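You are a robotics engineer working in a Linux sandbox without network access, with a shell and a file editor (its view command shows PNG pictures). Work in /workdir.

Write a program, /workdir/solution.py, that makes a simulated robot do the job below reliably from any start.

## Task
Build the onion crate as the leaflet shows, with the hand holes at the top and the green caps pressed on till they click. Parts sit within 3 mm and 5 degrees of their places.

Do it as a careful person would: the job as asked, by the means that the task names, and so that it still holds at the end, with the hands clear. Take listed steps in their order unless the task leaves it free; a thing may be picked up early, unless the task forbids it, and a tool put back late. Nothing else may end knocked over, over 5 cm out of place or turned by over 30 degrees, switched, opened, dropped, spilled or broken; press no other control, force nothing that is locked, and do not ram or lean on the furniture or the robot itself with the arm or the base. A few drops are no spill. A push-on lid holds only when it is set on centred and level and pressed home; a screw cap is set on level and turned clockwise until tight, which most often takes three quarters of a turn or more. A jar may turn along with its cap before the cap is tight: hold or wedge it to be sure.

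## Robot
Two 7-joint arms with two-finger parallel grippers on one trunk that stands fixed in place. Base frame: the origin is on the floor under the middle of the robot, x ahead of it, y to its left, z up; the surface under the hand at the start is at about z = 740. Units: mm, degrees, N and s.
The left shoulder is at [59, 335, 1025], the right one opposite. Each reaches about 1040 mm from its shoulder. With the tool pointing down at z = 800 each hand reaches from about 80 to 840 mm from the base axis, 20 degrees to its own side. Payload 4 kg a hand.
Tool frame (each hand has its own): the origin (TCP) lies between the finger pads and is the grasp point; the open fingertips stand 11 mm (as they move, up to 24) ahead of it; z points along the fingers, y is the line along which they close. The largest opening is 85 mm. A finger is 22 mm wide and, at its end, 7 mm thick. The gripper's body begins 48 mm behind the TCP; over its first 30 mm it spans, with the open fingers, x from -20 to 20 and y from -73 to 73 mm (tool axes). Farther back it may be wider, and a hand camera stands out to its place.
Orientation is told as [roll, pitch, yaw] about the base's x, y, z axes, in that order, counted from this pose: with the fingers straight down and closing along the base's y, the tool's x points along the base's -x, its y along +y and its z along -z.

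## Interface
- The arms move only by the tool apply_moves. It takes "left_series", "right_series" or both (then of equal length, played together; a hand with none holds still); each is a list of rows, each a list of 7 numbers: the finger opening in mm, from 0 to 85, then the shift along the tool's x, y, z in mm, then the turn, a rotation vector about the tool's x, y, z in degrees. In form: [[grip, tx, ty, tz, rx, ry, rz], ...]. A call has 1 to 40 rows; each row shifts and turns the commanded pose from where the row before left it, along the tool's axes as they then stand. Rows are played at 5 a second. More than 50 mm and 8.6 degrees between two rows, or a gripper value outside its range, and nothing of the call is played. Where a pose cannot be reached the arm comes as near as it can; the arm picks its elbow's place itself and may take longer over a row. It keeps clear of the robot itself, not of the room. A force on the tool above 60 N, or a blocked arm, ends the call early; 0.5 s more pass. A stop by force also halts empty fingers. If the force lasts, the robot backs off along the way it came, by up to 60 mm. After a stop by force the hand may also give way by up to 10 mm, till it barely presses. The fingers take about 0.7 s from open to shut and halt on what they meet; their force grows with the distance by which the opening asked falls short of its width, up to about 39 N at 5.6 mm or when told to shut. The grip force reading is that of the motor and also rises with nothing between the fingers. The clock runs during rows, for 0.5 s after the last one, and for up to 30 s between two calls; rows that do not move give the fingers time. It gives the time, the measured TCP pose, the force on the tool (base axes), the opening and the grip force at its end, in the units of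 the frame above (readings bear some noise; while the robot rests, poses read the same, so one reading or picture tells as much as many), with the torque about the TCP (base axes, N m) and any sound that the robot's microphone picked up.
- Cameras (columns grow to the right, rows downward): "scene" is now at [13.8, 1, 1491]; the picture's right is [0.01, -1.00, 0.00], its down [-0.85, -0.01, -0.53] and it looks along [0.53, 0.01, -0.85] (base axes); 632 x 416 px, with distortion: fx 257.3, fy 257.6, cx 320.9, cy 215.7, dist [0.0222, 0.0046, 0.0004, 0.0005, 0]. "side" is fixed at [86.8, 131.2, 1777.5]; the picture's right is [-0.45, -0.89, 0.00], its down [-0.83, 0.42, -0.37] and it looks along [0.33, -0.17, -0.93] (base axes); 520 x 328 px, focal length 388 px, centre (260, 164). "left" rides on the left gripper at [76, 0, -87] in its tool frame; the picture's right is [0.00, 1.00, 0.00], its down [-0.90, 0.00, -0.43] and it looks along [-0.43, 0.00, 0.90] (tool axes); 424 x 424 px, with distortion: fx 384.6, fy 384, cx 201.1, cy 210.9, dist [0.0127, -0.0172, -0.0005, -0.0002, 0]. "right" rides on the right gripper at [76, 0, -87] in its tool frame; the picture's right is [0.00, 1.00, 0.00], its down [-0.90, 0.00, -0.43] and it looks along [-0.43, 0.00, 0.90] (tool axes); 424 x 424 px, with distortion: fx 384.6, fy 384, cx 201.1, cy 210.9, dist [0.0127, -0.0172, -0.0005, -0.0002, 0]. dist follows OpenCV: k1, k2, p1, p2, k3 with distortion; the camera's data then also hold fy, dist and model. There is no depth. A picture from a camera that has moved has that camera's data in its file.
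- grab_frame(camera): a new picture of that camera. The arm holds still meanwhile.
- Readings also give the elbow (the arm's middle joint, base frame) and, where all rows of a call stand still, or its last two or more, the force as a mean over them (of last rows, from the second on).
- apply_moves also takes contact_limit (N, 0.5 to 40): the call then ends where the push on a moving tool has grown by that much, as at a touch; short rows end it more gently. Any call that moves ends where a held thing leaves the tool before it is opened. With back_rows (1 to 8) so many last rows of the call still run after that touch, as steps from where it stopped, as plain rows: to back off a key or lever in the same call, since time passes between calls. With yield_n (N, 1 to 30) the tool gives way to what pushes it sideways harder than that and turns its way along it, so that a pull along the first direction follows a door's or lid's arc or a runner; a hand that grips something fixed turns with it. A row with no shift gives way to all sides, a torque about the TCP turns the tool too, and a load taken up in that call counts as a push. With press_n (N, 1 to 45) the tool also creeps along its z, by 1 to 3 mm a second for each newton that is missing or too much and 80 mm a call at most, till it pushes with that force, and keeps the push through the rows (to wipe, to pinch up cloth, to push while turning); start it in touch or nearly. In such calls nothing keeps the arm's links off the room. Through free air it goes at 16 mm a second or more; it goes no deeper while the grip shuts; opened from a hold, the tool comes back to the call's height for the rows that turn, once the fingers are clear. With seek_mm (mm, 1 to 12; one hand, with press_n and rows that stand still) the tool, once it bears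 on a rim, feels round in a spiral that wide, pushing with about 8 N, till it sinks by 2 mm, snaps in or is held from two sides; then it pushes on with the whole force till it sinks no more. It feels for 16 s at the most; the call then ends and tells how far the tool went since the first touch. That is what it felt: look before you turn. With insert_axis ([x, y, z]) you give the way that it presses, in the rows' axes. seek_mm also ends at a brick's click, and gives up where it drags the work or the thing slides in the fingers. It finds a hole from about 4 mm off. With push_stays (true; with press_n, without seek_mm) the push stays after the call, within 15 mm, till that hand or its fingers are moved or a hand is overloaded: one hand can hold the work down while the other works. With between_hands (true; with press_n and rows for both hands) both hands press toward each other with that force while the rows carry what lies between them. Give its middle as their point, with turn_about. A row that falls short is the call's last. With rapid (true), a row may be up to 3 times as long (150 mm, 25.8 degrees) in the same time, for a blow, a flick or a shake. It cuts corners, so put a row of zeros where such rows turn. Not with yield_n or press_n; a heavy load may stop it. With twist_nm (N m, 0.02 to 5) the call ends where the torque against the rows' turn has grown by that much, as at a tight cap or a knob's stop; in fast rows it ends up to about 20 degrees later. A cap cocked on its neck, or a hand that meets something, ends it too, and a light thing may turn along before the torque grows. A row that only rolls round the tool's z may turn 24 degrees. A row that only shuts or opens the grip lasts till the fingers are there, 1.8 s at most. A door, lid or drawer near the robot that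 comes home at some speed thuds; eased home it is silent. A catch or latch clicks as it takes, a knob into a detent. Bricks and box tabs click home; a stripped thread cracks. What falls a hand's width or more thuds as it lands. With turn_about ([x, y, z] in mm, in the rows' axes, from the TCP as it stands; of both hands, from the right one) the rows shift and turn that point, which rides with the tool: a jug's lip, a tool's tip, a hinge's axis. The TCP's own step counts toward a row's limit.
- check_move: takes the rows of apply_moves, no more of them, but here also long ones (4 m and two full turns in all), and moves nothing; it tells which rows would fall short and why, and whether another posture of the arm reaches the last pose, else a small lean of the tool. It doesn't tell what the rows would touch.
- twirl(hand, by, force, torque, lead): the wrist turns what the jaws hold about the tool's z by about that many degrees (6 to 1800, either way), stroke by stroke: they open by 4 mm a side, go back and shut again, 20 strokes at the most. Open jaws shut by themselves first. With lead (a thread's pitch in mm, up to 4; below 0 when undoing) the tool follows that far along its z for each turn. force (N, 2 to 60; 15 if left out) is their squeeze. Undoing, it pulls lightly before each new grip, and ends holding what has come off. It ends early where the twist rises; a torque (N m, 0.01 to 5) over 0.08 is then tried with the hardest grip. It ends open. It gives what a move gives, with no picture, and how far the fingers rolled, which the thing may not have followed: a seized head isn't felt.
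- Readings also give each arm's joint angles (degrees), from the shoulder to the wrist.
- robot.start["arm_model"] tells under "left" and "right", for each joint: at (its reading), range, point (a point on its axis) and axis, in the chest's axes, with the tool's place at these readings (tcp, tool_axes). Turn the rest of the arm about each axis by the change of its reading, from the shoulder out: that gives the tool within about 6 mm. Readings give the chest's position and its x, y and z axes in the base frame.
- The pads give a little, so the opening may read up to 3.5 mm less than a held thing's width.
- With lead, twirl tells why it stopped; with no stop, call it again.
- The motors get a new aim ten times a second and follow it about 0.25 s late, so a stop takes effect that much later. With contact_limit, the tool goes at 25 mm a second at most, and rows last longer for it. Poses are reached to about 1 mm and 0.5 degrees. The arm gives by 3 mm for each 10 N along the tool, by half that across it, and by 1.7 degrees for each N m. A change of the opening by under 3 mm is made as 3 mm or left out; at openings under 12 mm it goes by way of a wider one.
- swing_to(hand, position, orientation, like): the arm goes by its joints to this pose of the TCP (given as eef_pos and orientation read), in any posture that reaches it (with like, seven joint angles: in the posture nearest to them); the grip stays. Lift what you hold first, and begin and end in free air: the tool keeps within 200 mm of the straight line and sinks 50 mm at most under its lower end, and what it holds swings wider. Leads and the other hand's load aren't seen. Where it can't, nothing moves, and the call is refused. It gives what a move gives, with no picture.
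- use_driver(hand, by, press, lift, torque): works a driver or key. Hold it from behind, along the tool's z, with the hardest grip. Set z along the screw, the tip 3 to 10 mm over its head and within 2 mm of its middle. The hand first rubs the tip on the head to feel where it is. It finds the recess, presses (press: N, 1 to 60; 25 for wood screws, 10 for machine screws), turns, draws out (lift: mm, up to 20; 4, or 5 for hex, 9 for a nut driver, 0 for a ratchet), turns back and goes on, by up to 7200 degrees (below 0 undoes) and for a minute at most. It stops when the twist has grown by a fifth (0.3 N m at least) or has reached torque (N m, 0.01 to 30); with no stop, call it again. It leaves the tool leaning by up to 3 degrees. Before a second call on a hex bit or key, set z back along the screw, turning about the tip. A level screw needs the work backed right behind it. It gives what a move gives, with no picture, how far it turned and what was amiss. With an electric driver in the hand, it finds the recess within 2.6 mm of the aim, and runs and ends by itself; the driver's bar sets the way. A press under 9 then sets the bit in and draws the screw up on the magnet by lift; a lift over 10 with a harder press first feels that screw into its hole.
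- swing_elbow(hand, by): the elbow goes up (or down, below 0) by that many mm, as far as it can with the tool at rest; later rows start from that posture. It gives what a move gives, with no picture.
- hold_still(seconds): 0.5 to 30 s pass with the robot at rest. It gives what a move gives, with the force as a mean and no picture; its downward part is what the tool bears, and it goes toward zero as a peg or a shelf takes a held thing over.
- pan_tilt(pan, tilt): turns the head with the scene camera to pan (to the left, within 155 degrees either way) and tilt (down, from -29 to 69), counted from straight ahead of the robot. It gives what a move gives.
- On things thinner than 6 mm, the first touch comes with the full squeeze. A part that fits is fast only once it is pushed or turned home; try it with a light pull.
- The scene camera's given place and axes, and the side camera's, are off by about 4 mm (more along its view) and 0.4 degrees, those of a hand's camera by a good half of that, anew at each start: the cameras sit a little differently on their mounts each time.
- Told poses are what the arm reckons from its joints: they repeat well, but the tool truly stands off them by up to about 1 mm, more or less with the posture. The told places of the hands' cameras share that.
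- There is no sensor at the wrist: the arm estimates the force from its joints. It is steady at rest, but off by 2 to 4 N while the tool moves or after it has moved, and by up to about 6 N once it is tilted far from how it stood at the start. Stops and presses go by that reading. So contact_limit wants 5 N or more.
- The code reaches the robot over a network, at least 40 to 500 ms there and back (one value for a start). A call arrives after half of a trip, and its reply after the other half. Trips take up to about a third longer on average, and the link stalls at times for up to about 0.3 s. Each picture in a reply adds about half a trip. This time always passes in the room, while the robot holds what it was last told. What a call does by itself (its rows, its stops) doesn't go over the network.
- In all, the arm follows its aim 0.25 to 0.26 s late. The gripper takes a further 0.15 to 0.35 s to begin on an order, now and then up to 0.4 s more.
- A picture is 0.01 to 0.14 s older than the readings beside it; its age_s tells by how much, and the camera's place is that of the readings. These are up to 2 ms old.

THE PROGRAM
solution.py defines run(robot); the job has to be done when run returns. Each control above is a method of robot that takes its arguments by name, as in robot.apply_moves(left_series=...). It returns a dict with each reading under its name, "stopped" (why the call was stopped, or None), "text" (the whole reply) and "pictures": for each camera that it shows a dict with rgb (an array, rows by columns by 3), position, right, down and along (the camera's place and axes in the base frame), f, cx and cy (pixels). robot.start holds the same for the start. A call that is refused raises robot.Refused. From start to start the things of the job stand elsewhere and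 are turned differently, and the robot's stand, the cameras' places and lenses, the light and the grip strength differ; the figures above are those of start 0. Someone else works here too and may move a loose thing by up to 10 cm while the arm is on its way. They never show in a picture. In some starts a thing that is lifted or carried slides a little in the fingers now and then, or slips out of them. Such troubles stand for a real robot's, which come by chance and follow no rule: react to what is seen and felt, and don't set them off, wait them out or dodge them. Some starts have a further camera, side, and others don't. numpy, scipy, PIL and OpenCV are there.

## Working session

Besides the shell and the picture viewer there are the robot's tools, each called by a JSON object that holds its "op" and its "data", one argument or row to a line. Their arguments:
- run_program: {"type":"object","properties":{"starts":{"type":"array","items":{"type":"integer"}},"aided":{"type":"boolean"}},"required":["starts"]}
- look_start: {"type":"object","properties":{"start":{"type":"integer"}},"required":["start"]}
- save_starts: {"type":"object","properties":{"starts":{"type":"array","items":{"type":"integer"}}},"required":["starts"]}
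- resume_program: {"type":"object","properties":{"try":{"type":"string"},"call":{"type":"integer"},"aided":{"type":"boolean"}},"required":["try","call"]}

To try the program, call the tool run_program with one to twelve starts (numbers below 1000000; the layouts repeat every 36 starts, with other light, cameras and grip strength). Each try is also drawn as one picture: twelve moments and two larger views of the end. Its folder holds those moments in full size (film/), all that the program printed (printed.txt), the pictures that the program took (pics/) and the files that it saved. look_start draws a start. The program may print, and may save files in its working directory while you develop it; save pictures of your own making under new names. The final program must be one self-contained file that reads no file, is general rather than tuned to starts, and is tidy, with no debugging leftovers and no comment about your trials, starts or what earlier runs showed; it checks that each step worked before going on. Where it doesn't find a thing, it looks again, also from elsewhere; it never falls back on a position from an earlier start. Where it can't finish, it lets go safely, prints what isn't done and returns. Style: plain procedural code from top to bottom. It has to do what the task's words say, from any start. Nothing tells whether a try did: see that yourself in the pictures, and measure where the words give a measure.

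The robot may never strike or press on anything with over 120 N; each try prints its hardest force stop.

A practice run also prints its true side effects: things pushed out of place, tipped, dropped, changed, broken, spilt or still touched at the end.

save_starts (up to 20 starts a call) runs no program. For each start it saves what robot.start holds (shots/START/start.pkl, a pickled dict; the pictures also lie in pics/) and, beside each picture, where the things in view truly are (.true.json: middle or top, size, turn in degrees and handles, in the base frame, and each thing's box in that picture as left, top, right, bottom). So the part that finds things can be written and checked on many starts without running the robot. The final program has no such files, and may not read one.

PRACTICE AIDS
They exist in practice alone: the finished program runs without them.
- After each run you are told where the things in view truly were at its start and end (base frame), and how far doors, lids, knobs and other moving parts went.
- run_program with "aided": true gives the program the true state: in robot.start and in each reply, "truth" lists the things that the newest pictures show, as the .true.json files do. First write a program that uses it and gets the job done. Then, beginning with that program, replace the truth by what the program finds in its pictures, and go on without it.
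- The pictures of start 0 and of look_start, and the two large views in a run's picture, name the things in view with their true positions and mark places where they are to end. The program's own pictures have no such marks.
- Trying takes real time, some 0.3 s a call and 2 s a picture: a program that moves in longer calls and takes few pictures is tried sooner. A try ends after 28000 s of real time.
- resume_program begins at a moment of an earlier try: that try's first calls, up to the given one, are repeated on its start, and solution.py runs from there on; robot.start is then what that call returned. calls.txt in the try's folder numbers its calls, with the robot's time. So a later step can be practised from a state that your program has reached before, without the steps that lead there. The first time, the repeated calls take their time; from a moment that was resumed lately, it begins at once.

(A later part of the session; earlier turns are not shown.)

```bash
cd /workdir; cat src/a_geo.py src/b_vis.py
```

```text
"""Build the onion crate: posts, end boards, slats, top rails and caps, in the leaflet's order.

Every part is located by fitting its known edges to the camera pictures. One hand carries a part
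while the other watches it, so that the part's seat in the fingers is measured just before it is
put in. Poses are 4 x 4 matrices in the base frame; units are mm, degrees and N.
"""
import itertools

import cv2
import numpy as np
from numpy.linalg import inv, norm
from scipy.spatial import cKDTree
from scipy.spatial.transform import Rotation

# ---------------------------------------------------------------- poses

X, Y, Z = np.eye(3)
UP = Z
FINGERS_DOWN = np.diag([-1.0, 1.0, -1.0])


def frame(position=(0, 0, 0), turn=(0, 0, 0)):
    """A pose from a position and a rotation vector."""
    pose = np.eye(4)
    pose[:3, :3] = cv2.Rodrigues(np.radians(turn, dtype=float))[0]
    pose[:3, 3] = position
    return pose


def frames(steps):
    """Many poses at once, each from a shift and a rotation vector."""
    poses = np.tile(np.eye(4), (len(steps), 1, 1))
    poses[:, :3, :3] = Rotation.from_rotvec(steps[:, 3:], degrees=True).as_matrix()
    poses[:, :3, 3] = steps[:, :3]
    return poses


def level(x, y, z, yaw=0.0):
    return frame((x, y, z), (0, 0, yaw))


def from_axes(position, axes):
    pose = np.eye(4)
    u, _, v = np.linalg.svd(np.array(axes, float).T)
    pose[:3, :3] = u @ v
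    pose[:3, 3] = position
    return pose


def step_of(pose):
    """The shift and the rotation vector of a pose, as six numbers."""
    return np.r_[pose[:3, 3], Rotation.from_matrix(pose[:3, :3]).as_rotvec(degrees=True)]


def stepped(pose, step):
    return pose @ frame(step[:3], step[3:])


def shifted(pose, by):
    return frame(by) @ pose


def apply(pose, points):
    return np.asarray(points, float) @ pose[:3, :3].T + pose[:3, 3]


def yaw_of(pose):
    return np.degrees(np.arctan2(pose[1, 0], pose[0, 0]))


def angle_between(a, b):
    return np.degrees(np.arccos(np.clip(np.dot(a, b) / norm(a) / norm(b), -1, 1)))


def wrap(angle):
    return (angle + 180) % 360 - 180


def unit(v):
    return v / np.maximum(norm(v, axis=-1, keepdims=True), 1e-9)


# ---------------------------------------------------------------- the parts and the hands

TABLE = 740.0
MAT = TABLE + 8
TENON = 15.7
POST_HEIGHT = 103.0
PIN_HEIGHT = 21.3
BEVEL = 0.15
CORNERS = [(105, 65), (-105, 65), (-105, -65), (105, -65)]
CAP_PROFILE = [(8.3, 0.0), (11.2, 5.5), (12.0, 11.5), (10.8, 17.5), (6.3, 23.0)]


def loop(points):
    return list(zip(points, points[1:] + points[:1]))


def rectangle(x, y, half_x, half_y, z):
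    return loop([(x + a * half_x, y + b * half_y, z) for a, b in ((-1, -1), (1, -1), (1, 1), (-1, 1))])


def circle(x, y, radius, z):
    return loop([(x + radius * np.cos(a), y + radius * np.sin(a), z) for a in np.arange(16) * np.pi / 8])


def prism(outline, axis, low, high, ridges):
    """The edges of an outline drawn out along an axis; ridges are its sharp corners."""
    near = [np.insert(np.array(p, float), axis, low + BEVEL) for p in outline]
    far = [np.insert(np.array(p, float), axis, high - BEVEL) for p in outline]
    return loop(near) + loop(far) + [(near[i], far[i]) for i in ridges]


def block(x0, x1, y0, y1, z0, z1):
    outline = [(x0 + BEVEL, y0 + BEVEL), (x1 - BEVEL, y0 + BEVEL), (x1 - BEVEL, y1 - BEVEL), (x0 + BEVEL, y1 - BEVEL)]
    return prism(outline, 2, z0, z1, range(4))


def along_edges(edges, spacing, trim):
    """Points along edges, with each one's direction and the number of its edge."""
    points, directions, numbers = [], [], []
    for number, (a, b) in enumerate(np.array(edges, float)):
        length = norm(b - a)
        margin = min(trim, length / 2)
        steps = np.linspace(margin, length - margin, int((length - 2 * margin) / spacing) + 1)
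        points.append(a + np.outer(steps, (b - a) / length))
        directions.append(np.tile((b - a) / length, (len(steps), 1)))
        numbers.append(np.full(len(steps), number))
    return np.vstack(points), np.vstack(directions), np.concatenate(numbers)


def shape(edges, boxes, bounds=None):
    """What is known of a kind of part: edges to look for, and boxes that hide or obstruct."""
    boxes = np.array(boxes, float)
    bounds = boxes if bounds is None else np.array(bounds, float)
    wire = along_edges(sum((block(*box) for box in bounds), []), 4.0, 0.0)[0]
    return {"edges": along_edges(edges, 2.0, 1.3), "boxes": boxes, "bounds": bounds, "wire": wire,
            "long edges": [edge for edge in np.array(edges, float) if norm(edge[1] - edge[0]) > 60],
            "middle": (wire.min(0) + wire.max(0)) / 2,
            "outline": np.array(list(itertools.product(*zip(wire.min(0), wire.max(0)))))}


def board_shape():
    box = (-122, 122, -82, 82, -18, 0)
    sockets = sum((rectangle(x, y, 7.2, 7.2, 0) for x, y in CORNERS), [])
    return shape(block(*box) + sockets, [box])


def post_shape():
    """The origin is at the shoulder above the tenon; the grooves face +x and +y."""
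    h, w, g = POST_HEIGHT, 12 - BEVEL, 3.85
    outline = [(-w, -w), (w, -w), (w, -g), (6, -g), (6, g), (w, g), (w, w), (g, w), (g, 6), (-g, 6), (-g, w), (-w, w)]
    tenon = (-7, 7, -7, 7, -TENON, 1)
    edges = prism(outline, 2, 0, h, (0, 1, 2, 5, 6, 7, 10, 11)) + block(*tenon)
    boxes = [(-12, 6, -12, 6, 0, h), (-12, 12, -12, -g, 0, h), (-12, -g, -12, 12, 0, h), (g, 12, g, 12, 0, h),
             tenon, (-3.6, 3.6, -3.6, 3.6, h - 1, h + PIN_HEIGHT)]
    return shape(edges, boxes, [(-12, 12, -12, 12, 0, h), tenon, (-4, 4, -4, 4, h, h + PIN_HEIGHT)])


def end_shape():
    x, top = 58.5 - BEVEL, 102 - BEVEL
    edges = prism([(-x, BEVEL), (x, BEVEL), (x, top), (-x, top)], 1, -3.5, 3.5, range(4))
    edges += [((-22, y, z), (22, y, z)) for y in (-3.35, 3.35) for z in (66, 86)]
    boxes = [(-58.5, 58.5, -3.5, 3.5, 0, 66), (-58.5, 58.5, -3.5, 3.5, 86, 102),
             (-58.5, -29, -3.5, 3.5, 0, 102), (29, 58.5, -3.5, 3.5, 0, 102)]
    return shape(edges, boxes, [(-58.5, 58.5, -3.5, 3.5, 0, 102)])


def slat_shape():
    quarter = [(98.35, 15.0), (96.5, 16.85), (76.5, 16.85), (68.5, 13.35)]
    half = quarter + [(-x, z) for x, z in quarter[::-1]]
    outline = [(x, 17 + z) for x, z in half] + [(-x, 17 - z) for x, z in half]
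    boxes = [(-98.5, 98.5, -3.5, 3.5, 3.5, 30.5), (-98, -75, -3.5, 3.5, 0, 34), (75, 98, -3.5, 3.5, 0, 34)]
    return shape(prism(outline, 1, -3.5, 3.5, (0, 7, 8, 15)), boxes, [(-98.5, 98.5, -3.5, 3.5, 0, 34)])


def rail_shape():
    box = (-120, 120, -13, 13, 0, 10)
    holes = sum((circle(x, 0, 4.35, z) for x in (-105, 105) for z in (0, 10)), [])
    return shape(block(*box) + holes, [box])


def cap_shape():
    return shape(circle(0, 0, 4.3, 0), [(-9, 9, -9, 9, 0, 23)], [(-11, 11, -11, 11, 0, 23)])


def fixture(*boxes):
    return shape(block(*boxes[0]), boxes)


SHAPES = {
    "board": board_shape(), "post": post_shape(), "end board": end_shape(), "slat": slat_shape(),
    "rail": rail_shape(), "cap": cap_shape(),
    "left mat": fixture((-31, 290, -140, 140, -8, 0),
                        *[(38 * i - 8, 38 * i + 8, y - 8, y + 8, 0, 12) for i in range(6) for y in (-85, 85)],
                        (205, 290, -72, -60, 0, 8), (205, 290, 60, 72, 0, 8)),
    "right mat": fixture((-130, 190, -140, 140, -8, 0), (-20, 20, -116, 116, 0, 17),
                         (72, 88, -50, 50, 0, 10), (137, 153, -50, 50, 0, 10)),
    "leaflet": fixture((0, 4, -211, 211, 0, 302)),
}

WOODEN = ("post", "end board", "slat", "rail")

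# The turns after which a part has the same outline, but its grooves or its hand hole elsewhere.
LOOK_ALIKES = {"post": [level(0, 0, 0, yaw) for yaw in (90, 180, 270)], "end board": [frame((0, 0, 102), (180, 0, 0))]}

# Where the parts lie ready, in the frame of their mat.
LAID_OUT = {
    "left mat": [("slat", level(38 * i, 0, 0, 90)) for i in range(6)]
    + [("rail", level(x, 0, 8, 90)) for x in (222, 270)],
    "right mat": [("post", level(0, y, 2 + TENON, -90)) for y in (96, 32, -32, -96)]
    + [("end board", level(x, 0, 0, 90)) for x in (80, 145)],
}

LEAFLET_LEAN = frame(turn=(0, 28, 0))
CAMERA_ON_TOOL = from_axes((75.7, 0, -86.55), [(0, 1, 0), (-0.9026, 0, -0.4305), (-0.4305, 0, 0.9026)])


def fingertip(gap):
    """How far the fingertips stand ahead of the TCP."""
    return np.sqrt(55 ** 2 - ((gap - 13) / 2) ** 2) - 31


def hand_boxes(gap):
    """The gripper as boxes in the tool frame: first the fingers, then its body, camera and wrist."""
    tip, y = fingertip(gap), gap / 2
    finger = [(-11, 11, y, y + 7, tip - 38, tip), (-11, 11, y, y + 14, tip - 38, tip - 4),
              (-14, 14, y + 10, y + 21, tip - 40, tip - 26), (-19, 19, y, y + 31, -48, tip - 37),
              (-19, 19, y, min(73, y + 43), -48, tip - 55)]
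    mirrored = [(x0, x1, -y1, -y0, z0, z1) for x0, x1, y0, y1, z0, z1 in finger]
    body = [(-20, 20, -73, 73, -95, -48), (-40, 40, -45, 45, -150, -78), (-57, -28, -25, 25, -128, -79),
            (40, 104, -22, 22, -125, -79), (-48, 75, -48, 48, -230, -145), (-50, 50, -50, 50, -360, -230)]
    return np.array(finger + mirrored + body, float)


def box_corners(boxes):
    return boxes[:, list(itertools.product((0, 1), (2, 3), (4, 5)))].reshape(-1, 3)


def distance_to_boxes(points, boxes):
    outside = np.maximum(boxes[:, 0::2, None] - points.T, points.T - boxes[:, 1::2, None])
    return np.sqrt((np.maximum(outside, 0) ** 2).sum(1).min(initial=1e6))


def new_part(kind, pose):
    return {"kind": kind, "pose": pose}


def middle_of(part):
    return apply(part["pose"], SHAPES[part["kind"]]["middle"])


# ---------------------------------------------------------------- pictures

def make_view(camera, picture, correction, parts, hands):
    """A picture, freed of distortion, with its camera's pose; hands are the grippers in it, as (pose, boxes)."""
    told = from_axes(picture["position"], [picture["right"], picture["down"], picture["along"]])
    lens = np.array([[picture["f"], 0, picture["cx"]], [0, picture.get("fy", picture["f"]), picture["cy"]], [0, 0, 1]])
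    maps = cv2.initUndistortRectifyMap(lens, np.array(picture.get("dist", np.zeros(5)), float), None, lens,
                                       picture["rgb"].shape[1::-1], cv2.CV_32FC1)
    image = cv2.GaussianBlur(picture["rgb"].astype(np.float32) / 255, (0, 0), 0.7)
    image = cv2.remap(image, *maps, cv2.INTER_CUBIC, borderMode=cv2.BORDER_REPLICATE)
    noise = float(np.median(norm(image[:, 2:] - image[:, :-2], axis=2)))
    return {"camera": camera, "told": told, "pose": told @ correction, "lens": lens, "image": image, "noise": noise,
            "parts": parts, "hands": hands}


def project(view, points):
    """The pixels of points in the base frame."""
    local = (points - view["pose"][:3, 3]) @ (view["pose"][:3, :3] @ view["lens"].T)
    return local[..., :2] / np.maximum(local[..., 2:], 1e-3)


def ray_of(view, pixels):
    return unit(np.insert(np.asarray(pixels, float), 2, 1, axis=-1) @ (view["pose"][:3, :3] @ inv(view["lens"])).T)


def at_height(view, pixel, z):
    """Where the rays through pixels meet a level plane."""
    ray = ray_of(view, pixel)
    return view["pose"][:3, 3] + ray * (z - view["pose"][2, 3]) / np.minimum(ray[..., 2:], -1e-3)


def in_picture(view, pixels, margin=5):
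    height, width = view["image"].shape[:2]
    return ((pixels >= margin) & (pixels <= np.array([width, height]) - 1 - margin)).all(-1)


def lookup(image, pixels):
    """Interpolated image values at an array of pixels."""
    flat = np.clip(pixels, -9, 9999).reshape(-1, 2).astype(np.float32)
    padded = np.resize(flat, (len(flat) // 1000 + 1, 1000, 2))
    values = cv2.remap(image, padded, None, cv2.INTER_LINEAR, borderMode=cv2.BORDER_REPLICATE)
    return values.reshape((-1,) + image.shape[2:])[:len(flat)].reshape(pixels.shape[:-1] + image.shape[2:])


def crosses(low, high, pace):
    """Which lines of sight pass through a box, given its corners from the eye and one over each line's run."""
    a, b = low[..., None] * pace, high[..., None] * pace
    enter, leave = np.minimum(a, b).max(-2), np.maximum(a, b).min(-2)
    return (enter < leave) & (leave > 0) & (enter < 1)


def unhidden(view, points):
    """Which points the camera sees past the known parts and the grippers."""
    eye = view["pose"][:3, 3]
    solids = [(pose, boxes, 1.2) for pose, boxes in view["hands"]]
    solids += [(p["pose"], SHAPES[p["kind"]]["boxes"], -0.45) for p in view["parts"]]
    runs, seen = np.ascontiguousarray((points - eye).T), np.ones(len(points), bool)
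    for pose, boxes, margin in solids:
        start, pace = (eye - pose[:3, 3]) @ pose[:3, :3], 1 / (pose[:3, :3].T @ runs + 1e-9)
        low, high = boxes[:, 0::2] - margin - start, boxes[:, 1::2] + margin - start
        near = np.flatnonzero(seen & crosses(low.min(0), high.max(0), pace))
        seen[near] = ~crosses(low, high, pace[:, near]).any(0)
    return seen


def cap_outline(eye):
    """The outline of a cap as it is seen from a point in its own frame."""
    angles = np.arange(48) * np.pi / 24
    rings = np.array([(r * np.cos(a), r * np.sin(a), z) for r, z in CAP_PROFILE for a in angles])
    sight = unit(np.array([0, 0, 11.5]) - eye)
    across = np.linalg.svd(sight[None])[2][1:]
    flat = (rings - eye) @ across.T / ((rings - eye) @ sight)[:, None]
    rim = rings[cv2.convexHull(flat.astype(np.float32), returnPoints=False)[:, 0]]
    points, directions, _ = along_edges(loop(list(rim)), 1.5, 0.75)
    return points, directions


def edge_points(view, part):
    """A part's edge points in its own frame, with the outlines of its round pieces."""
    points, directions, numbers = SHAPES[part["kind"]]["edges"]
    eye = apply(inv(part["pose"]), view["pose"][:3, 3])
    if part["kind"] == "post":
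        side = unit(np.cross(eye, UP)) * 4.0
        pin = [(s * side + UP * (POST_HEIGHT + 1), s * side + UP * (POST_HEIGHT + PIN_HEIGHT - 3)) for s in (-1, 1)]
        more, ways, extra = along_edges(pin, 1.5, 0.5)
        return np.vstack([points, more]), np.vstack([directions, ways]), np.r_[numbers, 500 + extra]
    if part["kind"] == "cap":
        more, ways = cap_outline(eye)
        return np.vstack([points, more]), np.vstack([directions, ways]), np.r_[numbers, np.full(len(more), 500)]
    return points, directions, numbers


def visible_edges(view, parts):
    """The parts' edge points that can be seen. Those that can't be told from other edges get no weight."""
    columns = []
    for index, part in enumerate(parts):
        local, directions, numbers = edge_points(view, part)
        columns.append((np.full(len(local), index), numbers, apply(part["pose"], local), directions @ part["pose"][:3, :3].T))
    owner, number, points, directions = (np.concatenate(column) for column in zip(*columns))
    keep = in_picture(view, project(view, points))
    keep[keep] = unhidden(view, points[keep])
    owner, number, points, directions = owner[keep], number[keep], points[keep], directions[keep]
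    pixels = project(view, points)
    tangent = project(view, points + 0.1 * directions) - pixels
    scale = norm(tangent, axis=1) * 10
    tangent = unit(tangent)
    normal = np.stack([-tangent[:, 1], tangent[:, 0]], 1)
    size, keep = np.minimum(scale / 1.5, 1), scale > 0.08
    if len(pixels):
        i, j = cKDTree(pixels).query_pairs(4.5, output_type="ndarray").T
        apart = np.abs(((pixels[i] - pixels[j]) * normal[i]).sum(1))
        rivals = ((owner[i] != owner[j]) | (number[i] != number[j])) & (apart > 0.9) & (apart < 3.0)
        rivals &= np.abs((tangent[i] * tangent[j]).sum(1)) > 0.96
        keep[i[rivals]] = keep[j[rivals]] = False
    return {"owner": owner, "points": points, "directions": directions, "pixels": pixels,
            "tangent": tangent, "normal": normal, "size": size, "weight": size * keep}


def match_edges(view, edges, reach):
    """How far across each edge point the picture shows an edge, and how sure that is."""
    across = np.arange(-reach - 1.25, reach + 1.3, 0.25)
    line = (edges["pixels"][:, None] + across[:, None] * edges["normal"][:, None]).astype(np.float32)
    profile = sum(lookup(view["image"], line + np.float32(along * edges["tangent"][:, None])) for along in range(-2, 3)) / 5
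    slope = np.sqrt((profile[:, 8:] - profile[:, :-8]) ** 2 @ np.ones(3, np.float32))
    across = across[5:-5]
    left, middle, right = slope[:, :-2], slope[:, 1:-1], slope[:, 2:]
    merit = middle * ((middle >= left) & (middle > right)) * np.exp(-(across / reach) ** 2)
    pick = (np.arange(len(merit)), merit.argmax(1))
    bend = np.minimum(left[pick] - 2 * middle[pick] + right[pick], -1e-9)
    offset = across[pick[1]] + 0.125 * np.clip((left[pick] - right[pick]) / bend, -1, 1)
    floor = 0.012 + 1.2 * view["noise"]
    sure = np.clip((middle[pick] - floor) / (2 * floor), 0, 1) * (merit[pick] > 0)
    return offset, sure


def pixel_motion(view, points, about):
    """How the pixels of points move with the six numbers of a step of the frame that carries them."""
    axes = about[:3, :3].T
    arms = points - about[:3, 3]
    motion = [np.broadcast_to(axis, points.shape) for axis in axes]
    motion += [np.radians(np.cross(axis, arms)) for axis in axes]
    here = project(view, points)
    return np.stack([(project(view, points + 0.01 * m) - here) * 100 for m in motion], 2)


def body(members, about, spread):
    """Parts or views that a fit may move as one about a frame, or each in its own if that is None.
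    Spread tells how far they may go each of the six ways."""
    return {"members": members, "about": about, "spread": np.array(spread, float) + 1e-4,
            "step": np.zeros(6), "start": [m["pose"] for m in members]}


def is_among(thing, things):
    return any(other is thing for other in things)


def move_body(b, step):
    b["step"] = step
    change = frame(step[:3], step[3:])
    for member, start in zip(b["members"], b["start"]):
        member["pose"] = start @ change if b["about"] is None else b["about"] @ change @ inv(b["about"]) @ start


def fit(views, bodies, fixed=(), reaches=(5, 3.5, 2.5, 2.5)):
    """Move the bodies till the edges of their parts lie on those in the pictures.

    A body of views corrects their cameras. Each part gets how much of its edges should show as
    "shown", and the share of that which was found as "found".
    """
    parts = [m for b in bodies for m in b["members"] if "kind" in m] + list(fixed)
    spread = np.concatenate([b["spread"] for b in bodies])
    for reach in reaches:
        rows, offsets, weights, shares, owners = [], [], [], [], []
        for view in views:
            edges = visible_edges(view, parts)
            offset, sure = match_edges(view, edges, reach)
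            row = np.zeros((len(offset), 6 * len(bodies)))
            for k, b in enumerate(bodies):
                moved = np.array([is_among(part, b["members"]) - is_among(view, b["members"]) for part in parts])
                about = view["pose"] if b["about"] is None else stepped(b["about"], b["step"])
                motion = pixel_motion(view, edges["points"], about)
                row[:, 6 * k:6 * k + 6] = np.einsum("ni,nij->nj", edges["normal"], motion) * moved[edges["owner"], None]
            rows.append(row), offsets.append(offset), weights.append(sure * edges["weight"])
            shares.append(edges["weight"]), owners.append(edges["owner"])
        row, offset, weight, share, owner = (np.concatenate(c) for c in (rows, offsets, weights, shares, owners))
        so_far = np.concatenate([b["step"] for b in bodies])
        change = np.zeros(len(spread))
        for tolerance in reach * np.array([0.6, 0.45, 0.3, 0.25, 0.25]):
            miss = offset - row @ change
            trust = weight / (1 + (miss / tolerance) ** 2) ** 2
            normal = (row.T * trust) @ row + np.diag(spread ** -2)
            change = np.linalg.solve(normal, (row.T * trust) @ offset - so_far / spread ** 2)
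        for k, b in enumerate(bodies):
            move_body(b, (so_far + change)[6 * k:6 * k + 6])
    hit = (np.abs(offset - row @ change) < 1.0) & (weight > 0.1 * share)
    for k, part in enumerate(parts):
        part["shown"] = share[owner == k].sum()
        part["found"] = (share * hit)[owner == k].sum() / max(part["shown"], 10)


def edge_maps(view):
    """The strength of the picture's edges for each of eight directions, from 0 to 1."""
    if "edge maps" not in view:
        gx = cv2.Sobel(view["image"], cv2.CV_32F, 1, 0) / 4
        gy = cv2.Sobel(view["image"], cv2.CV_32F, 0, 1) / 4
        xx, xy, yy = (product @ np.ones(3, np.float32) for product in (gx * gx, gx * gy, gy * gy))
        strength = np.maximum(np.sqrt(xx + yy) - 1.5 * view["noise"], 0)
        strength /= strength + 0.07
        angles = np.arange(8, dtype=np.float32)[:, None, None] * np.float32(np.pi / 8)
        share = (xx * np.cos(angles) ** 2 + xy * np.sin(2 * angles) + yy * np.sin(angles) ** 2) / (xx + yy + 1e-9)
        view["edge maps"] = strength * share * share * share
    return view["edge maps"]


def sector_of(run_x, run_y):
    """Which of the eight edge maps shows an edge that runs this way in the picture."""
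    return (np.arctan2(run_x, -run_y) * np.float32(8 / np.pi) + 8.5).astype(int) % 8


def widened(maps, grain):
    """Edge maps that forgive a miss of about half a grain, in pixels, and are empty at the border."""
    width = 2 * int(grain / 2) + 1
    maps = np.array([cv2.GaussianBlur(cv2.dilate(m, np.ones((width, width))), (0, 0), grain / 3) for m in maps])
    maps[:, [0, -1]] = maps[:, :, [0, -1]] = 0
    return maps


def support(view, maps, poses, points, directions, weights):
    """For each of many poses, how well the edge maps bear out edge points that are given in its frame."""
    cameras = np.float32(view["lens"] @ (inv(view["pose"]) @ poses)[:, :3])
    points, directions = np.float32(np.c_[points, np.ones(len(points))].T), np.float32(directions.T)
    scores = []
    for chunk in np.array_split(cameras, len(cameras) // 200 + 1):
        (x, y, z), (dx, dy, dz) = (chunk @ points).swapaxes(0, 1), (chunk[:, :, :3] @ directions).swapaxes(0, 1)
        x, y = x / np.maximum(z, 1), y / np.maximum(z, 1)
        column, row = np.clip(x + 0.5, 0, maps.shape[2] - 1).astype(int), np.clip(y + 0.5, 0, maps.shape[1] - 1).astype(int)
        scores.append(maps[sector_of(dx - x * dz, dy - y * dz), row, column] @ np.float32(weights))
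    return np.concatenate(scores)


def best_step(views, parts, about, spans, grain):
    """Of a grid of steps about a frame, within spans each way, the one that lays the parts' edges best."""
    seen = [(view, visible_edges(view, parts)) for view in views]
    seen = [(view, edges) for view, edges in seen if len(edges["owner"]) > 5]
    if not seen:
        return np.zeros(6)
    speeds = [np.percentile(norm(pixel_motion(view, edges["points"], about), axis=1), 85, axis=0) for view, edges in seen]
    sweep = np.array(spans) * np.max(speeds, axis=0)
    while np.prod(2 * np.ceil(sweep / grain) + 1) > 30000:
        grain *= 1.15
    grid = np.array(list(itertools.product(*[np.linspace(-span, span, 2 * int(count) + 1)
                                             for span, count in zip(spans, np.ceil(sweep / grain))])))
    poses, score = about @ frames(grid) @ inv(about), 0
    for view, edges in seen:
        every = len(edges["owner"]) * len(grid) // 5000000 + 1
        score += every * support(view, widened(edge_maps(view), grain), poses,
                                 *(edges[key][::every] for key in ("points", "directions", "weight")))
    return grid[np.argmax(score * (1 - 0.04 * norm(grid / (np.array(spans) + 1e-6), axis=1)))]


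def search(views, b, spans, grain=3.0):
    """Move a body of parts by the step that lays its edges best."""
    step = best_step(views, b["members"], stepped(b["about"], b["step"]), spans, grain)
    move_body(b, step_of(stepped(stepped(np.eye(4), b["step"]), step)))


def locate(views, members, about, spread, spans, doubtful=0.93):
    """Fit parts where they are thought to be and, if in doubt, where a search puts them; keep the better."""
    near = body(members, about, spread)
    fit(views, [near], reaches=(3, 2.5))
    scores = [(part["found"], part["shown"]) for part in members]
    if share_found(members) < doubtful:
        before = share_found(members)
        wide = body(members, stepped(about, near["step"]), spread)
        search(views, wide, spans, 2.0)
        fit(views, [body(members, stepped(wide["about"], wide["step"]), 2 * np.array(spread))], reaches=(4, 3, 2.5))
        if share_found(members) < before + 0.04:
            move_body(near, near["step"])
            for part, score in zip(members, scores):
                part["found"], part["shown"] = score
    return share_found(members)


def at_edges(maps, edges):
    column, row = np.round(edges["pixels"]).astype(int).T
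    return maps[sector_of(*edges["tangent"].T), row, column]


def tell_which_way_round(views, part, margin):
    """Turn a part's pose to a look-alike, if the pictures show its grooves or hole there better by a margin."""
    poses = [part["pose"]] + [part["pose"] @ turn for turn in LOOK_ALIKES.get(part["kind"], [])]
    scores = np.r_[margin, np.zeros(len(poses) - 1)]
    for view in views:
        maps = widened(edge_maps(view), 2.0)
        for k, part["pose"] in enumerate(poses):
            edges = visible_edges(view, [part])
            scores[k] += (edges["weight"] + edges["size"]) / 2 @ (at_edges(maps, edges) - 0.35)
    if len(poses) > 1: log("   round", scores - scores[0])  #DEV
    part["pose"] = poses[scores.argmax()]


def share_found(parts):
    return sum(part["found"] * part["shown"] for part in parts) / max(sum(part["shown"] for part in parts), 1)
```

```bash
cd /workdir; cat src/c_find.py src/d_move.py
```

```text
# ---------------------------------------------------------------- finding things by colour

def colour_maps(view):
    """How much each pixel looks like wood, the pale table, a dark mat or a green cap."""
    if "colours" not in view:
        height, width = view["image"].shape[:2]
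        pixels = np.stack(np.meshgrid(np.arange(0, width, 6), np.arange(0, height, 6)), -1).reshape(-1, 2)
        places = at_height(view, pixels, TABLE)
        ahead = (places[:, 0] > 150) & (places[:, 0] < 900) & (np.abs(places[:, 1]) < 600)
        colours = lookup(view["image"], pixels[ahead] if ahead.sum() > 200 else pixels)
        white = np.median(colours[colours[:, 2] >= np.percentile(colours[:, 2], 75)], axis=0)
        red, green, blue = np.moveaxis(view["image"] / white, 2, 0)
        wood = np.clip(((red - blue) / (red + blue + 0.1) - 0.05) / 0.08, 0, 1)
        bright = np.clip(((red + green + blue) / 3 - 0.5) / 0.2, 0, 1)
        view["colours"] = {"wood": wood, "pale": (1 - wood) * bright, "dark": (1 - wood) * (1 - bright),
                           "green": (green - np.maximum(red, blue)) / (green + 0.08)}
    return view["colours"]


def ring(box, margin, spacing=30.0):
    """Points round the top of a box, that far outside its edge."""
    x0, x1, y0, y1, _, z = box
    outline = rectangle((x0 + x1) / 2, (y0 + y1) / 2, (x1 - x0) / 2 + margin, (y1 - y0) / 2 + margin, z)
    return along_edges(outline, spacing, 5.0)[0]


def colour_marks(kind):
    """Points in a thing's frame, and the colour that is to be seen at them."""
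    box = SHAPES[kind]["boxes"][0]
    if kind == "leaflet":
        pictures = [(9, 79, -152, -49, 0), (25, 72, 66, 140, 0)]
        upright = LEAFLET_LEAN @ frame(turn=(0, -90, 0))
        return [(colour, apply(upright, np.vstack([ring((*p[:4], 0, 0), margin, 15.0) for p in pictures])))
                for colour, margin in (("wood", -9), ("pale", 18))]
    if kind == "board":
        return [("wood", np.vstack([ring(box, -7), ring(box, -50)])), ("pale", ring(box, 14))]
    wood = [apply(pose, SHAPES[name]["middle"] + along) for name, pose in LAID_OUT[kind]
            for along in np.outer((-0.7, 0, 0.7), np.eye(3)[2 if name == "post" else 0])
            * np.ptp(SHAPES[name]["wire"], axis=0) / 2]
    return [("dark", ring(box, -7)), ("pale", ring(box, 12)), ("wood", np.array(wood))]


def find_by_colour(view, kind, z, low, high):
    """The level pose, between two corners (x, y, yaw), at which a thing's colours match best."""
    maps, marks = colour_maps(view), colour_marks(kind)
    for step in (np.array([14.0, 14.0, 9.0]), np.array([3.0, 3.0, 1.5])):
        xs, ys, yaws = (np.arange(a, b + s / 2, s) for a, b, s in zip(low, high, step))
        places = np.array([(x, y, z) for x in xs for y in ys], np.float32)
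        blurred = {colour: cv2.GaussianBlur(maps[colour], (0, 0), step[0] / 9) for colour, _ in marks}
        scores = np.array([np.mean([lookup(blurred[colour], project(view, places[:, None] + apply(
            level(0, 0, 0, yaw), points))).mean(1) for colour, points in marks], axis=0) for yaw in yaws])
        turn, place = np.nonzero(scores >= scores.max() - (0.02 if step[0] < 5 else 0))
        best = np.c_[places[place, :2], yaws[turn]].mean(0)
        low, high = best - 1.3 * step, best + 1.3 * step
    return level(best[0], best[1], z, best[2]), scores.max()


def greenness(view):
    return np.clip(colour_maps(view)["green"] / 0.12, 0, 1).astype(np.float32)


def green_spots(view):
    """About where the caps lie that a picture shows."""
    grid = np.moveaxis(np.mgrid[120:950:2.5, -700:700:2.5, MAT + 11:MAT + 12][..., 0], 0, -1)
    pixels = project(view, grid)
    green = cv2.GaussianBlur(lookup(greenness(view), pixels) * in_picture(view, pixels, 1), (0, 0), 2.6)
    spots = []
    for spot in grid[(green > 0.42) & (green == cv2.dilate(green, np.ones((11, 11))))]:
        x, y, _ = apply(inv(job["leaflet"]["pose"]), spot)
        if (x < 0 or abs(y) > 330) and all(norm(spot - other) > 15 for other in spots):
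            spots.append(spot)
    return spots


def greenest_point(views, near, others):
    """The middle of a cap about this point, at any height, that isn't one of the others; or None."""
    grid = np.mgrid[-70:71:2.5, -70:71:2.5, TABLE + 11.5:TABLE + 150:2.5].reshape(3, -1).T + near * (1, 1, 0)
    for other in others:
        grid = grid[norm(grid - other, axis=1) > 20]
    score = np.zeros(len(grid))
    for view in views:
        radius = 12 * view["lens"][0, 0] / norm(near - view["pose"][:3, 3])
        pixels = project(view, grid)
        green = greenness(view)
        for other in others:
            size = 14 * view["lens"][0, 0] / norm(other - view["pose"][:3, 3])
            cv2.circle(green, np.clip(project(view, other), -999, 999).astype(int), int(size), 0, -1)
        score += lookup(cv2.GaussianBlur(green, (0, 0), 0.55 * radius), pixels) * in_picture(view, pixels)
    best = np.argmax(score - norm(grid - near, axis=1) / 120)
    log("   green", grid[best] - near, score[best])  #DEV
    return grid[best] if score[best] > 1.1 else None


def cap_pose(middle, axis):
    """The pose of a cap with this middle and axis; its y axis is level."""
    pose = level(*middle, np.degrees(np.arctan2(axis[1], axis[0]))) @ frame(turn=(0, angle_between(axis, UP), 0))
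    return pose @ frame(-SHAPES["cap"]["middle"])


def cap_axis(views, middle):
    """Which way a cap's top points: away from its dark hole, or up if no picture shows the hole."""
    count = np.arange(900) + 0.5
    z, angle = 1 - count / 450, count * np.pi * (3 - np.sqrt(5))
    ways = np.c_[np.sqrt(1 - z * z) * np.cos(angle), np.sqrt(1 - z * z) * np.sin(angle), z]
    u = unit(np.cross(ways, UP))
    spokes = np.stack([np.cos(a) * u + np.sin(a) * np.cross(ways, u) for a in np.arange(10) * np.pi / 5], 1)
    mouths = middle + 11.5 * ways[:, None]
    score = np.zeros(len(ways))
    for view in views:
        sight = unit(view["pose"][:3, 3] - middle)
        inside, round_it = (project(view, mouths + radius * spokes) for radius in (2.0, 6.3))
        hole, face = (lookup(view["image"][..., 1], pixels) for pixels in (inside, round_it))
        darkness = np.clip(1 - hole.mean(1) / (np.sort(face, axis=1)[:, 2] + 0.01), 0, 1)
        in_sight = (ways @ sight > 0.3) & unhidden(view, mouths[:, 0]) & (lookup(greenness(view), round_it).mean(1) > 0.7)
        score += darkness ** 2 * in_sight
    log("   hole", np.sqrt(score.max()), ways[score.argmax()])  #DEV
    return -unit((score[:, None] * ways)[score > 0.8 * score.max()].sum(0)) if score.max() > 0.3 ** 2 else UP


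# ---------------------------------------------------------------- moving

OTHER = {"left": "right", "right": "left"}
SIDE = {"left": 1, "right": -1}
SAFE_HEIGHT = TABLE + 168
HOME_JOINTS = {"left": [-13, 31, -50, 81, 24, 79, 90], "right": [2, 21, -38, 83, 13, 80, 90]}

job = {}


class Setback(Exception):
    """A step has not worked and must be started afresh."""


def tool_pose(position, yaw=0.0, lean=(0, 0)):
    """A tool pose that points down, leant about its level axes and then turned by yaw."""
    pose = level(*position, yaw) @ frame(turn=(*lean, 0))
    pose[:3, :3] = pose[:3, :3] @ FINGERS_DOWN
    return pose


def yaw_and_lean(pose):
    x, y, z, w = Rotation.from_matrix(pose[:3, :3] @ FINGERS_DOWN).as_quat()
    yaw = np.degrees(2 * np.arctan2(z, w))
    rest = level(0, 0, 0, -yaw)[:3, :3] @ pose[:3, :3] @ FINGERS_DOWN
    return yaw, Rotation.from_matrix(rest).as_rotvec(degrees=True)[:2]


def measured(hand):
    pose = frame(job["now"][hand + "_eef_pos"])
    pose[:3, :3] = Rotation.from_euler("xyz", job["now"][hand + "_orientation"], degrees=True).as_matrix() @ FINGERS_DOWN
    return pose


def opening(hand):
    return job["now"][hand + "_finger_gap"]


def posture(hand, pose):
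    """The arm's wrist and elbow for a tool pose, its last joint's angle, and how near its limits it is."""
    shoulder = job[hand]["shoulder"]
    wrist = pose[:3, 3] - 310 * pose[:3, 2]
    span = norm(wrist - shoulder)
    way = (wrist - shoulder) / span
    along = min((421 ** 2 - 314 ** 2 + span ** 2) / (2 * span), 421)
    outward = unit(np.array([-way[1], way[0], 0]))
    raised = UP / norm(way[:2]) - way * way[2] / norm(way[:2])
    elbow = shoulder + along * way + np.sqrt(421 ** 2 - along ** 2) * (0.97 * raised + 0.24 * SIDE[hand] * outward)
    forearm = unit(wrist - elbow) @ pose[:3, :3]
    pitch, roll = np.degrees(np.arccos(forearm[2])), np.degrees(np.arctan2(forearm[1], forearm[0]))
    over = np.array([(span - 680) / 45, (280 - span) / 33, (pitch - 98) / 16, (35 - pitch) / 20, (abs(roll) - 135) / 25])
    return {"wrist": wrist, "elbow": elbow, "roll": roll, "strain": max(over.max(), 0)}


def arms_apart(hand, pose, other_pose):
    """About how much room there is between the two arms with their tools at these poses."""
    arms = []
    for name, tool in ((hand, pose), (OTHER[hand], other_pose)):
        arm = posture(name, tool)
        arms.append(np.vstack([apply(tool, [(0, 0, -20), (55, 0, -100), (0, 0, -90), (10, 0, -200)]),
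                               np.linspace(arm["wrist"], arm["elbow"], 5)]))
    return norm(arms[0][:, None] - arms[1], axis=2).min() - 130


def load_points(kind, in_hand):
    """The corners of a held part in the tool frame, with room for it to slide a little."""
    return apply(in_hand, box_corners(SHAPES[kind]["bounds"])) + (0, 0, 12)


def underside(hand):
    """Points in the tool frame that tell how low the hand and what it holds reach."""
    points = box_corners(hand_boxes(opening(hand)))
    part = job[hand]["holds"]
    if part is None:
        return points
    return np.vstack([points, load_points(part["kind"], job[hand]["in hand"])])


def raised(pose, points):
    """The pose, lifted as far as needed to keep these points above everything on the table."""
    return shifted(pose, UP * max(SAFE_HEIGHT - apply(pose, points)[:, 2].min(), 0))


def over_the_top(hand, start, goal, points):
    """Poses from start to goal at a safe height, turning the way round that the wrist allows."""
    a, b = raised(start, points), raised(goal, points)
    (yaw_a, lean_a), (yaw_b, lean_b) = yaw_and_lean(a), yaw_and_lean(b)
    short = wrap(yaw_b - yaw_a)
    paths = []
    for turn in (short, short - np.copysign(360, short)):
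        count = int(max(norm(b[:3, 3] - a[:3, 3]) / 45, np.hypot(turn, norm(lean_b - lean_a)) / 8)) + 1
        paths.append([raised(tool_pose(a[:3, 3] + t * (b[:3, 3] - a[:3, 3]), yaw_a + t * turn,
                                       lean_a + t * (lean_b - lean_a)), points) for t in np.linspace(0, 1, count + 1)])
    jumps = [np.abs(np.diff([posture(hand, pose)["roll"] for pose in path])).max() > 180 for path in paths]
    return paths[int(jumps[0] and not jumps[1])]


def rows_through(start, poses, grip, stride=48.0, turn=8.4):
    """Rows that lead from a pose through the given ones in straight lines."""
    rows = []
    for pose in poses:
        step = step_of(inv(start) @ pose)
        count = int(np.ceil(max(norm(step[:3]) / stride, norm(step[3:]) / turn) - 1e-3))
        for k in range(count):
            shift = frame(turn=-step[3:] * k / count)[:3, :3] @ step[:3] / count
            rows.append([float(v) for v in (grip, *shift, *step[3:] / count)])
        start = pose if count else start
    return rows


def can_reach(hand, poses):
    """Whether the arm can pass through these poses from where it is."""
    rows = rows_through(job[hand]["aim"], poses, job[hand]["grip"], 1000, 90)
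    reply = job["robot"].check_move(**{hand + "_series": rows}) if rows else {}
    if reply.get(hand + " hand would fall short"): log("   check", hand, len(rows), reply.get(hand + " hand would fall short")[:110])  #DEV
    return not reply.get(hand + " hand would fall short")


def is_astray(hand, distance, angle):
    off = step_of(inv(job[hand]["aim"]) @ measured(hand))
    return norm(off[:3]) > distance or norm(off[3:]) > angle


def is_holding(hand):
    return abs(opening(hand) - job[hand]["width"] + 0.5) < 3


def move(hand, poses, stride=48.0, rest=0, **options):
    """Move through poses and then rest for some rows. Returns whether the hand got there."""
    state = job[hand]
    rows = rows_through(state["aim"], poses, state["grip"], stride) + [[float(state["grip"])] + [0.0] * 6] * rest
    for first in range(0, len(rows), 40):
        trail = list(itertools.accumulate(np.array(rows[first:first + 40])[:, 1:], stepped, initial=state["aim"]))
        reply = job["now"] = job["robot"].apply_moves(**{hand + "_series": rows[first:first + 40]}, **options)
        job["heard"] += str(reply.get("heard", ""))
        note_reply(hand)  #DEV
        arrived = not reply["stopped"] and not any("out of reach" in key for key in reply)
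        touched = options and reply["stopped"] and "measured" not in reply["stopped"]
        state["aim"] = trail[-1] if arrived else point_on_line(trail, measured(hand)) if touched else measured(hand)
        if not options and is_astray(hand, 5, 2):
            job["now"] = job["robot"].hold_still(seconds=0.8)
            if is_astray(hand, 5, 2):
                log("   resync", hand, step_of(inv(state["aim"]) @ measured(hand)))  #DEV
                state["aim"], arrived = measured(hand), arrived and not is_astray(hand, 14, 5)
        if state["holds"] is not None and not is_holding(hand):
            raise Setback(f"the {state['holds']['kind']} slipped from the fingers")
        if not arrived:
            return False
    return True


def point_on_line(trail, pose):
    """The pose on the line of a straight trail that is nearest to the given one."""
    nearest = min(trail, key=lambda other: norm((other - pose)[:3, 3]))
    way = unit((trail[-1] - trail[0])[:3, 3])
    return shifted(nearest, way * (way @ (pose - nearest)[:3, 3]))


def set_grip(hand, grip):
    job[hand]["grip"] = grip
    return move(hand, [], rest=4)


def move_by(hand, shift, **options):
    return move(hand, [shifted(job[hand]["aim"], shift)], **options)


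def rise(hand):
    """Straight up, till the hand and what it holds are above everything on the table."""
    return move(hand, [raised(job[hand]["aim"], underside(hand))], rest=2)


def park(hand):
    """Out to the hand's own side, clear of the scene camera's view and of the other arm."""
    position, yaw = [400.0, SIDE[hand] * 520.0, TABLE + 340], SIDE[hand] * 90
    arrived = move(hand, over_the_top(hand, job[hand]["aim"], tool_pose(position, yaw), underside(hand)))
    if not arrived or np.abs(np.subtract(job["now"][hand + "_joint angles"], job[hand]["home"])).max() > 50:
        swing_home(hand)


def swing_home(hand):
    """By the joints to the place at the side, in the posture from which the wrist turns freely."""
    position, yaw = [400.0, SIDE[hand] * 520.0, TABLE + 340], SIDE[hand] * 90
    move_by(hand, UP * max(position[2] - job[hand]["aim"][2, 3], 0))
    job["now"] = job["robot"].swing_to(hand=hand, position=position, orientation=[0, 0, yaw], like=HOME_JOINTS[hand])
    job[hand].update(aim=tool_pose(position, yaw), home=job["now"][hand + "_joint angles"])
    log("   home", hand, job["now"][hand + "_joint angles"])  #DEV


def travel(hand, goal, rest=0):
    """To a pose, over the top of everything; if the arm sticks on the way, anew from the side."""
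    for last_try in (False, True):
        if move(hand, over_the_top(hand, job[hand]["aim"], goal, underside(hand)) + [goal], rest=rest):
            return True
        if not last_try:
            park(hand)
    return False


def clearance(pose, grip, things, enough=10.0):
    """How near the hand at a pose comes to the table and to these things, up to a distance that is enough."""
    boxes, back = hand_boxes(grip), inv(pose)
    corners = box_corners(boxes)
    low, high = corners.min(0) - enough, corners.max(0) + enough
    room = min(apply(pose, corners)[:, 2].min() - TABLE, enough)
    for thing in things:
        form, place = SHAPES[thing["kind"]], back @ thing["pose"]
        outline = apply(place, form["outline"])
        if room > 0 and (outline.max(0) > low).all() and (outline.min(0) < high).all():
            wire = apply(place, form["wire"])
            room = min(room, distance_to_boxes(wire[((wire > low) & (wire < high)).all(1)], boxes),
                       distance_to_boxes((corners - place[:3, 3]) @ place[:3, :3], form["boxes"]))
    return room


def is_inside(part, things, depth):
    """Whether a part reaches deeper than this into one of these things, above the mats."""
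    wire = apply(part["pose"], SHAPES[part["kind"]]["wire"])
    wire = wire[wire[:, 2] > MAT - depth]
    return any(distance_to_boxes(apply(inv(thing["pose"]), wire), SHAPES[thing["kind"]]["boxes"] + (depth, -depth) * 3) == 0
               for thing in things)


# ---------------------------------------------------------------- looking

def look(camera):
    """A new picture. A hand's picture also tells where its tool, and so what it holds, truly is."""
    reply = job["robot"].grab_frame(camera=camera)
    job["truth"] = reply.get("truth", [])  #DEV
    picture = reply["pictures"][camera]
    view = make_view(camera, picture, job[camera]["correction"] if camera in OTHER else np.eye(4), job["things"], [])
    for hand in OTHER:
        boxes = hand_boxes(opening(hand))
        if hand == camera:
            view["tool"] = view["told"] @ inv(CAMERA_ON_TOOL)
            view["hands"].append((view["tool"], boxes[:10]))
        else:
            view["hands"].append((measured(hand), boxes))
    return view


def aimed_at(target, distance, yaw, lean):
    """The tool pose that puts the target in the middle of its camera's picture."""
    camera = tool_pose((0, 0, 0), yaw, lean) @ CAMERA_ON_TOOL
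    return tool_pose(target - distance * camera[:3, 2] - camera[:3, 3], yaw, lean)


def go_to_view(hand, target, distance, misfit, others=None):
    """Bring a hand's camera to a good place to see a target from; misfit rates a line of sight."""
    others = [job[OTHER[hand]]["aim"]] if others is None else others
    points = underside(hand)
    here = posture(hand, job[hand]["aim"])["roll"]
    camera = job[hand]["aim"] @ CAMERA_ON_TOOL
    sight = target - camera[:3, 3]
    choices = []
    if angle_between(sight, camera[:3, 2]) < 11 and norm(sight) > distance - 50:
        choices.append((misfit(unit(sight)) + abs(norm(sight) - distance) / 100, job[hand]["aim"]))
    for yaw, lean_x, lean_y in itertools.product(range(0, 360, 15), (-36, -18, 0, 18, 36), (-45, -30, -15, 0, 15, 30)):
        nearest = aimed_at(target, distance, yaw, (lean_x, lean_y))
        sight = (nearest @ CAMERA_ON_TOOL)[:3, 2]
        cost = misfit(sight) + np.hypot(lean_x, lean_y) / 100
        for farther in (0, 70, 140):
            pose = shifted(nearest, -farther * sight)
            arm = posture(hand, pose)
            if arm["strain"] < 0.8 and apply(pose, points)[:, 2].min() > SAFE_HEIGHT - 2:
                effort = 2 * arm["strain"] ** 2 + abs(arm["roll"] - here) / 400 + norm((pose - job[hand]["aim"])[:3, 3]) / 1000
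                choices.append((cost + farther / 100 + effort, pose))
    for last_try in (False, True):
        clear = (pose for _, pose in sorted(choices, key=lambda choice: choice[0])
                 if min(arms_apart(hand, pose, other) for other in others) > 50
                 and clearance(pose, 85, [job["leaflet"]], 31) > 30)
        for pose in itertools.islice(clear, 6):
            if can_reach(hand, thinned(over_the_top(hand, job[hand]["aim"], pose, points))):
                return travel(hand, pose, rest=2)
        if not last_try:
            park(hand)
    return False


def views_round(target, distance, slant):
    """Pictures of a place from four sides, taken by the nearer hand at this slant from straight down."""
    hand = "left" if target[1] > 0 else "right"
    park(OTHER[hand])
    job[hand]["grip"] = 85
    ahead = np.degrees(np.arctan2(*(target - job[hand]["shoulder"])[1::-1]))
    views = []
    for side in (45, 135, 225, 315)[::1 if posture(hand, job[hand]["aim"])["roll"] < 0 else -1]:
        wanted = (level(0, 0, 0, ahead + side) @ frame(turn=(0, -slant, 0)))[:3, :3] @ -UP

        def misfit(sight):
            eye = {"pose": frame(target - distance * sight), "hands": [], "parts": crate_parts() + [job["leaflet"]]}
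            off = angle_between(sight, wanted)
            return (off / 20) ** 2 + (4 if off > 60 or not unhidden(eye, target[None])[0] else 0)

        if go_to_view(hand, target, distance, misfit):
            views.append(look(hand))
            log("   view", hand, side, int(angle_between(views[-1]["pose"][:3, 2], wanted)), int(posture(hand, job[hand]["aim"])["roll"]))  #DEV
    return views


def thinned(path):
    return path[:-1:4] + path[-1:]
```

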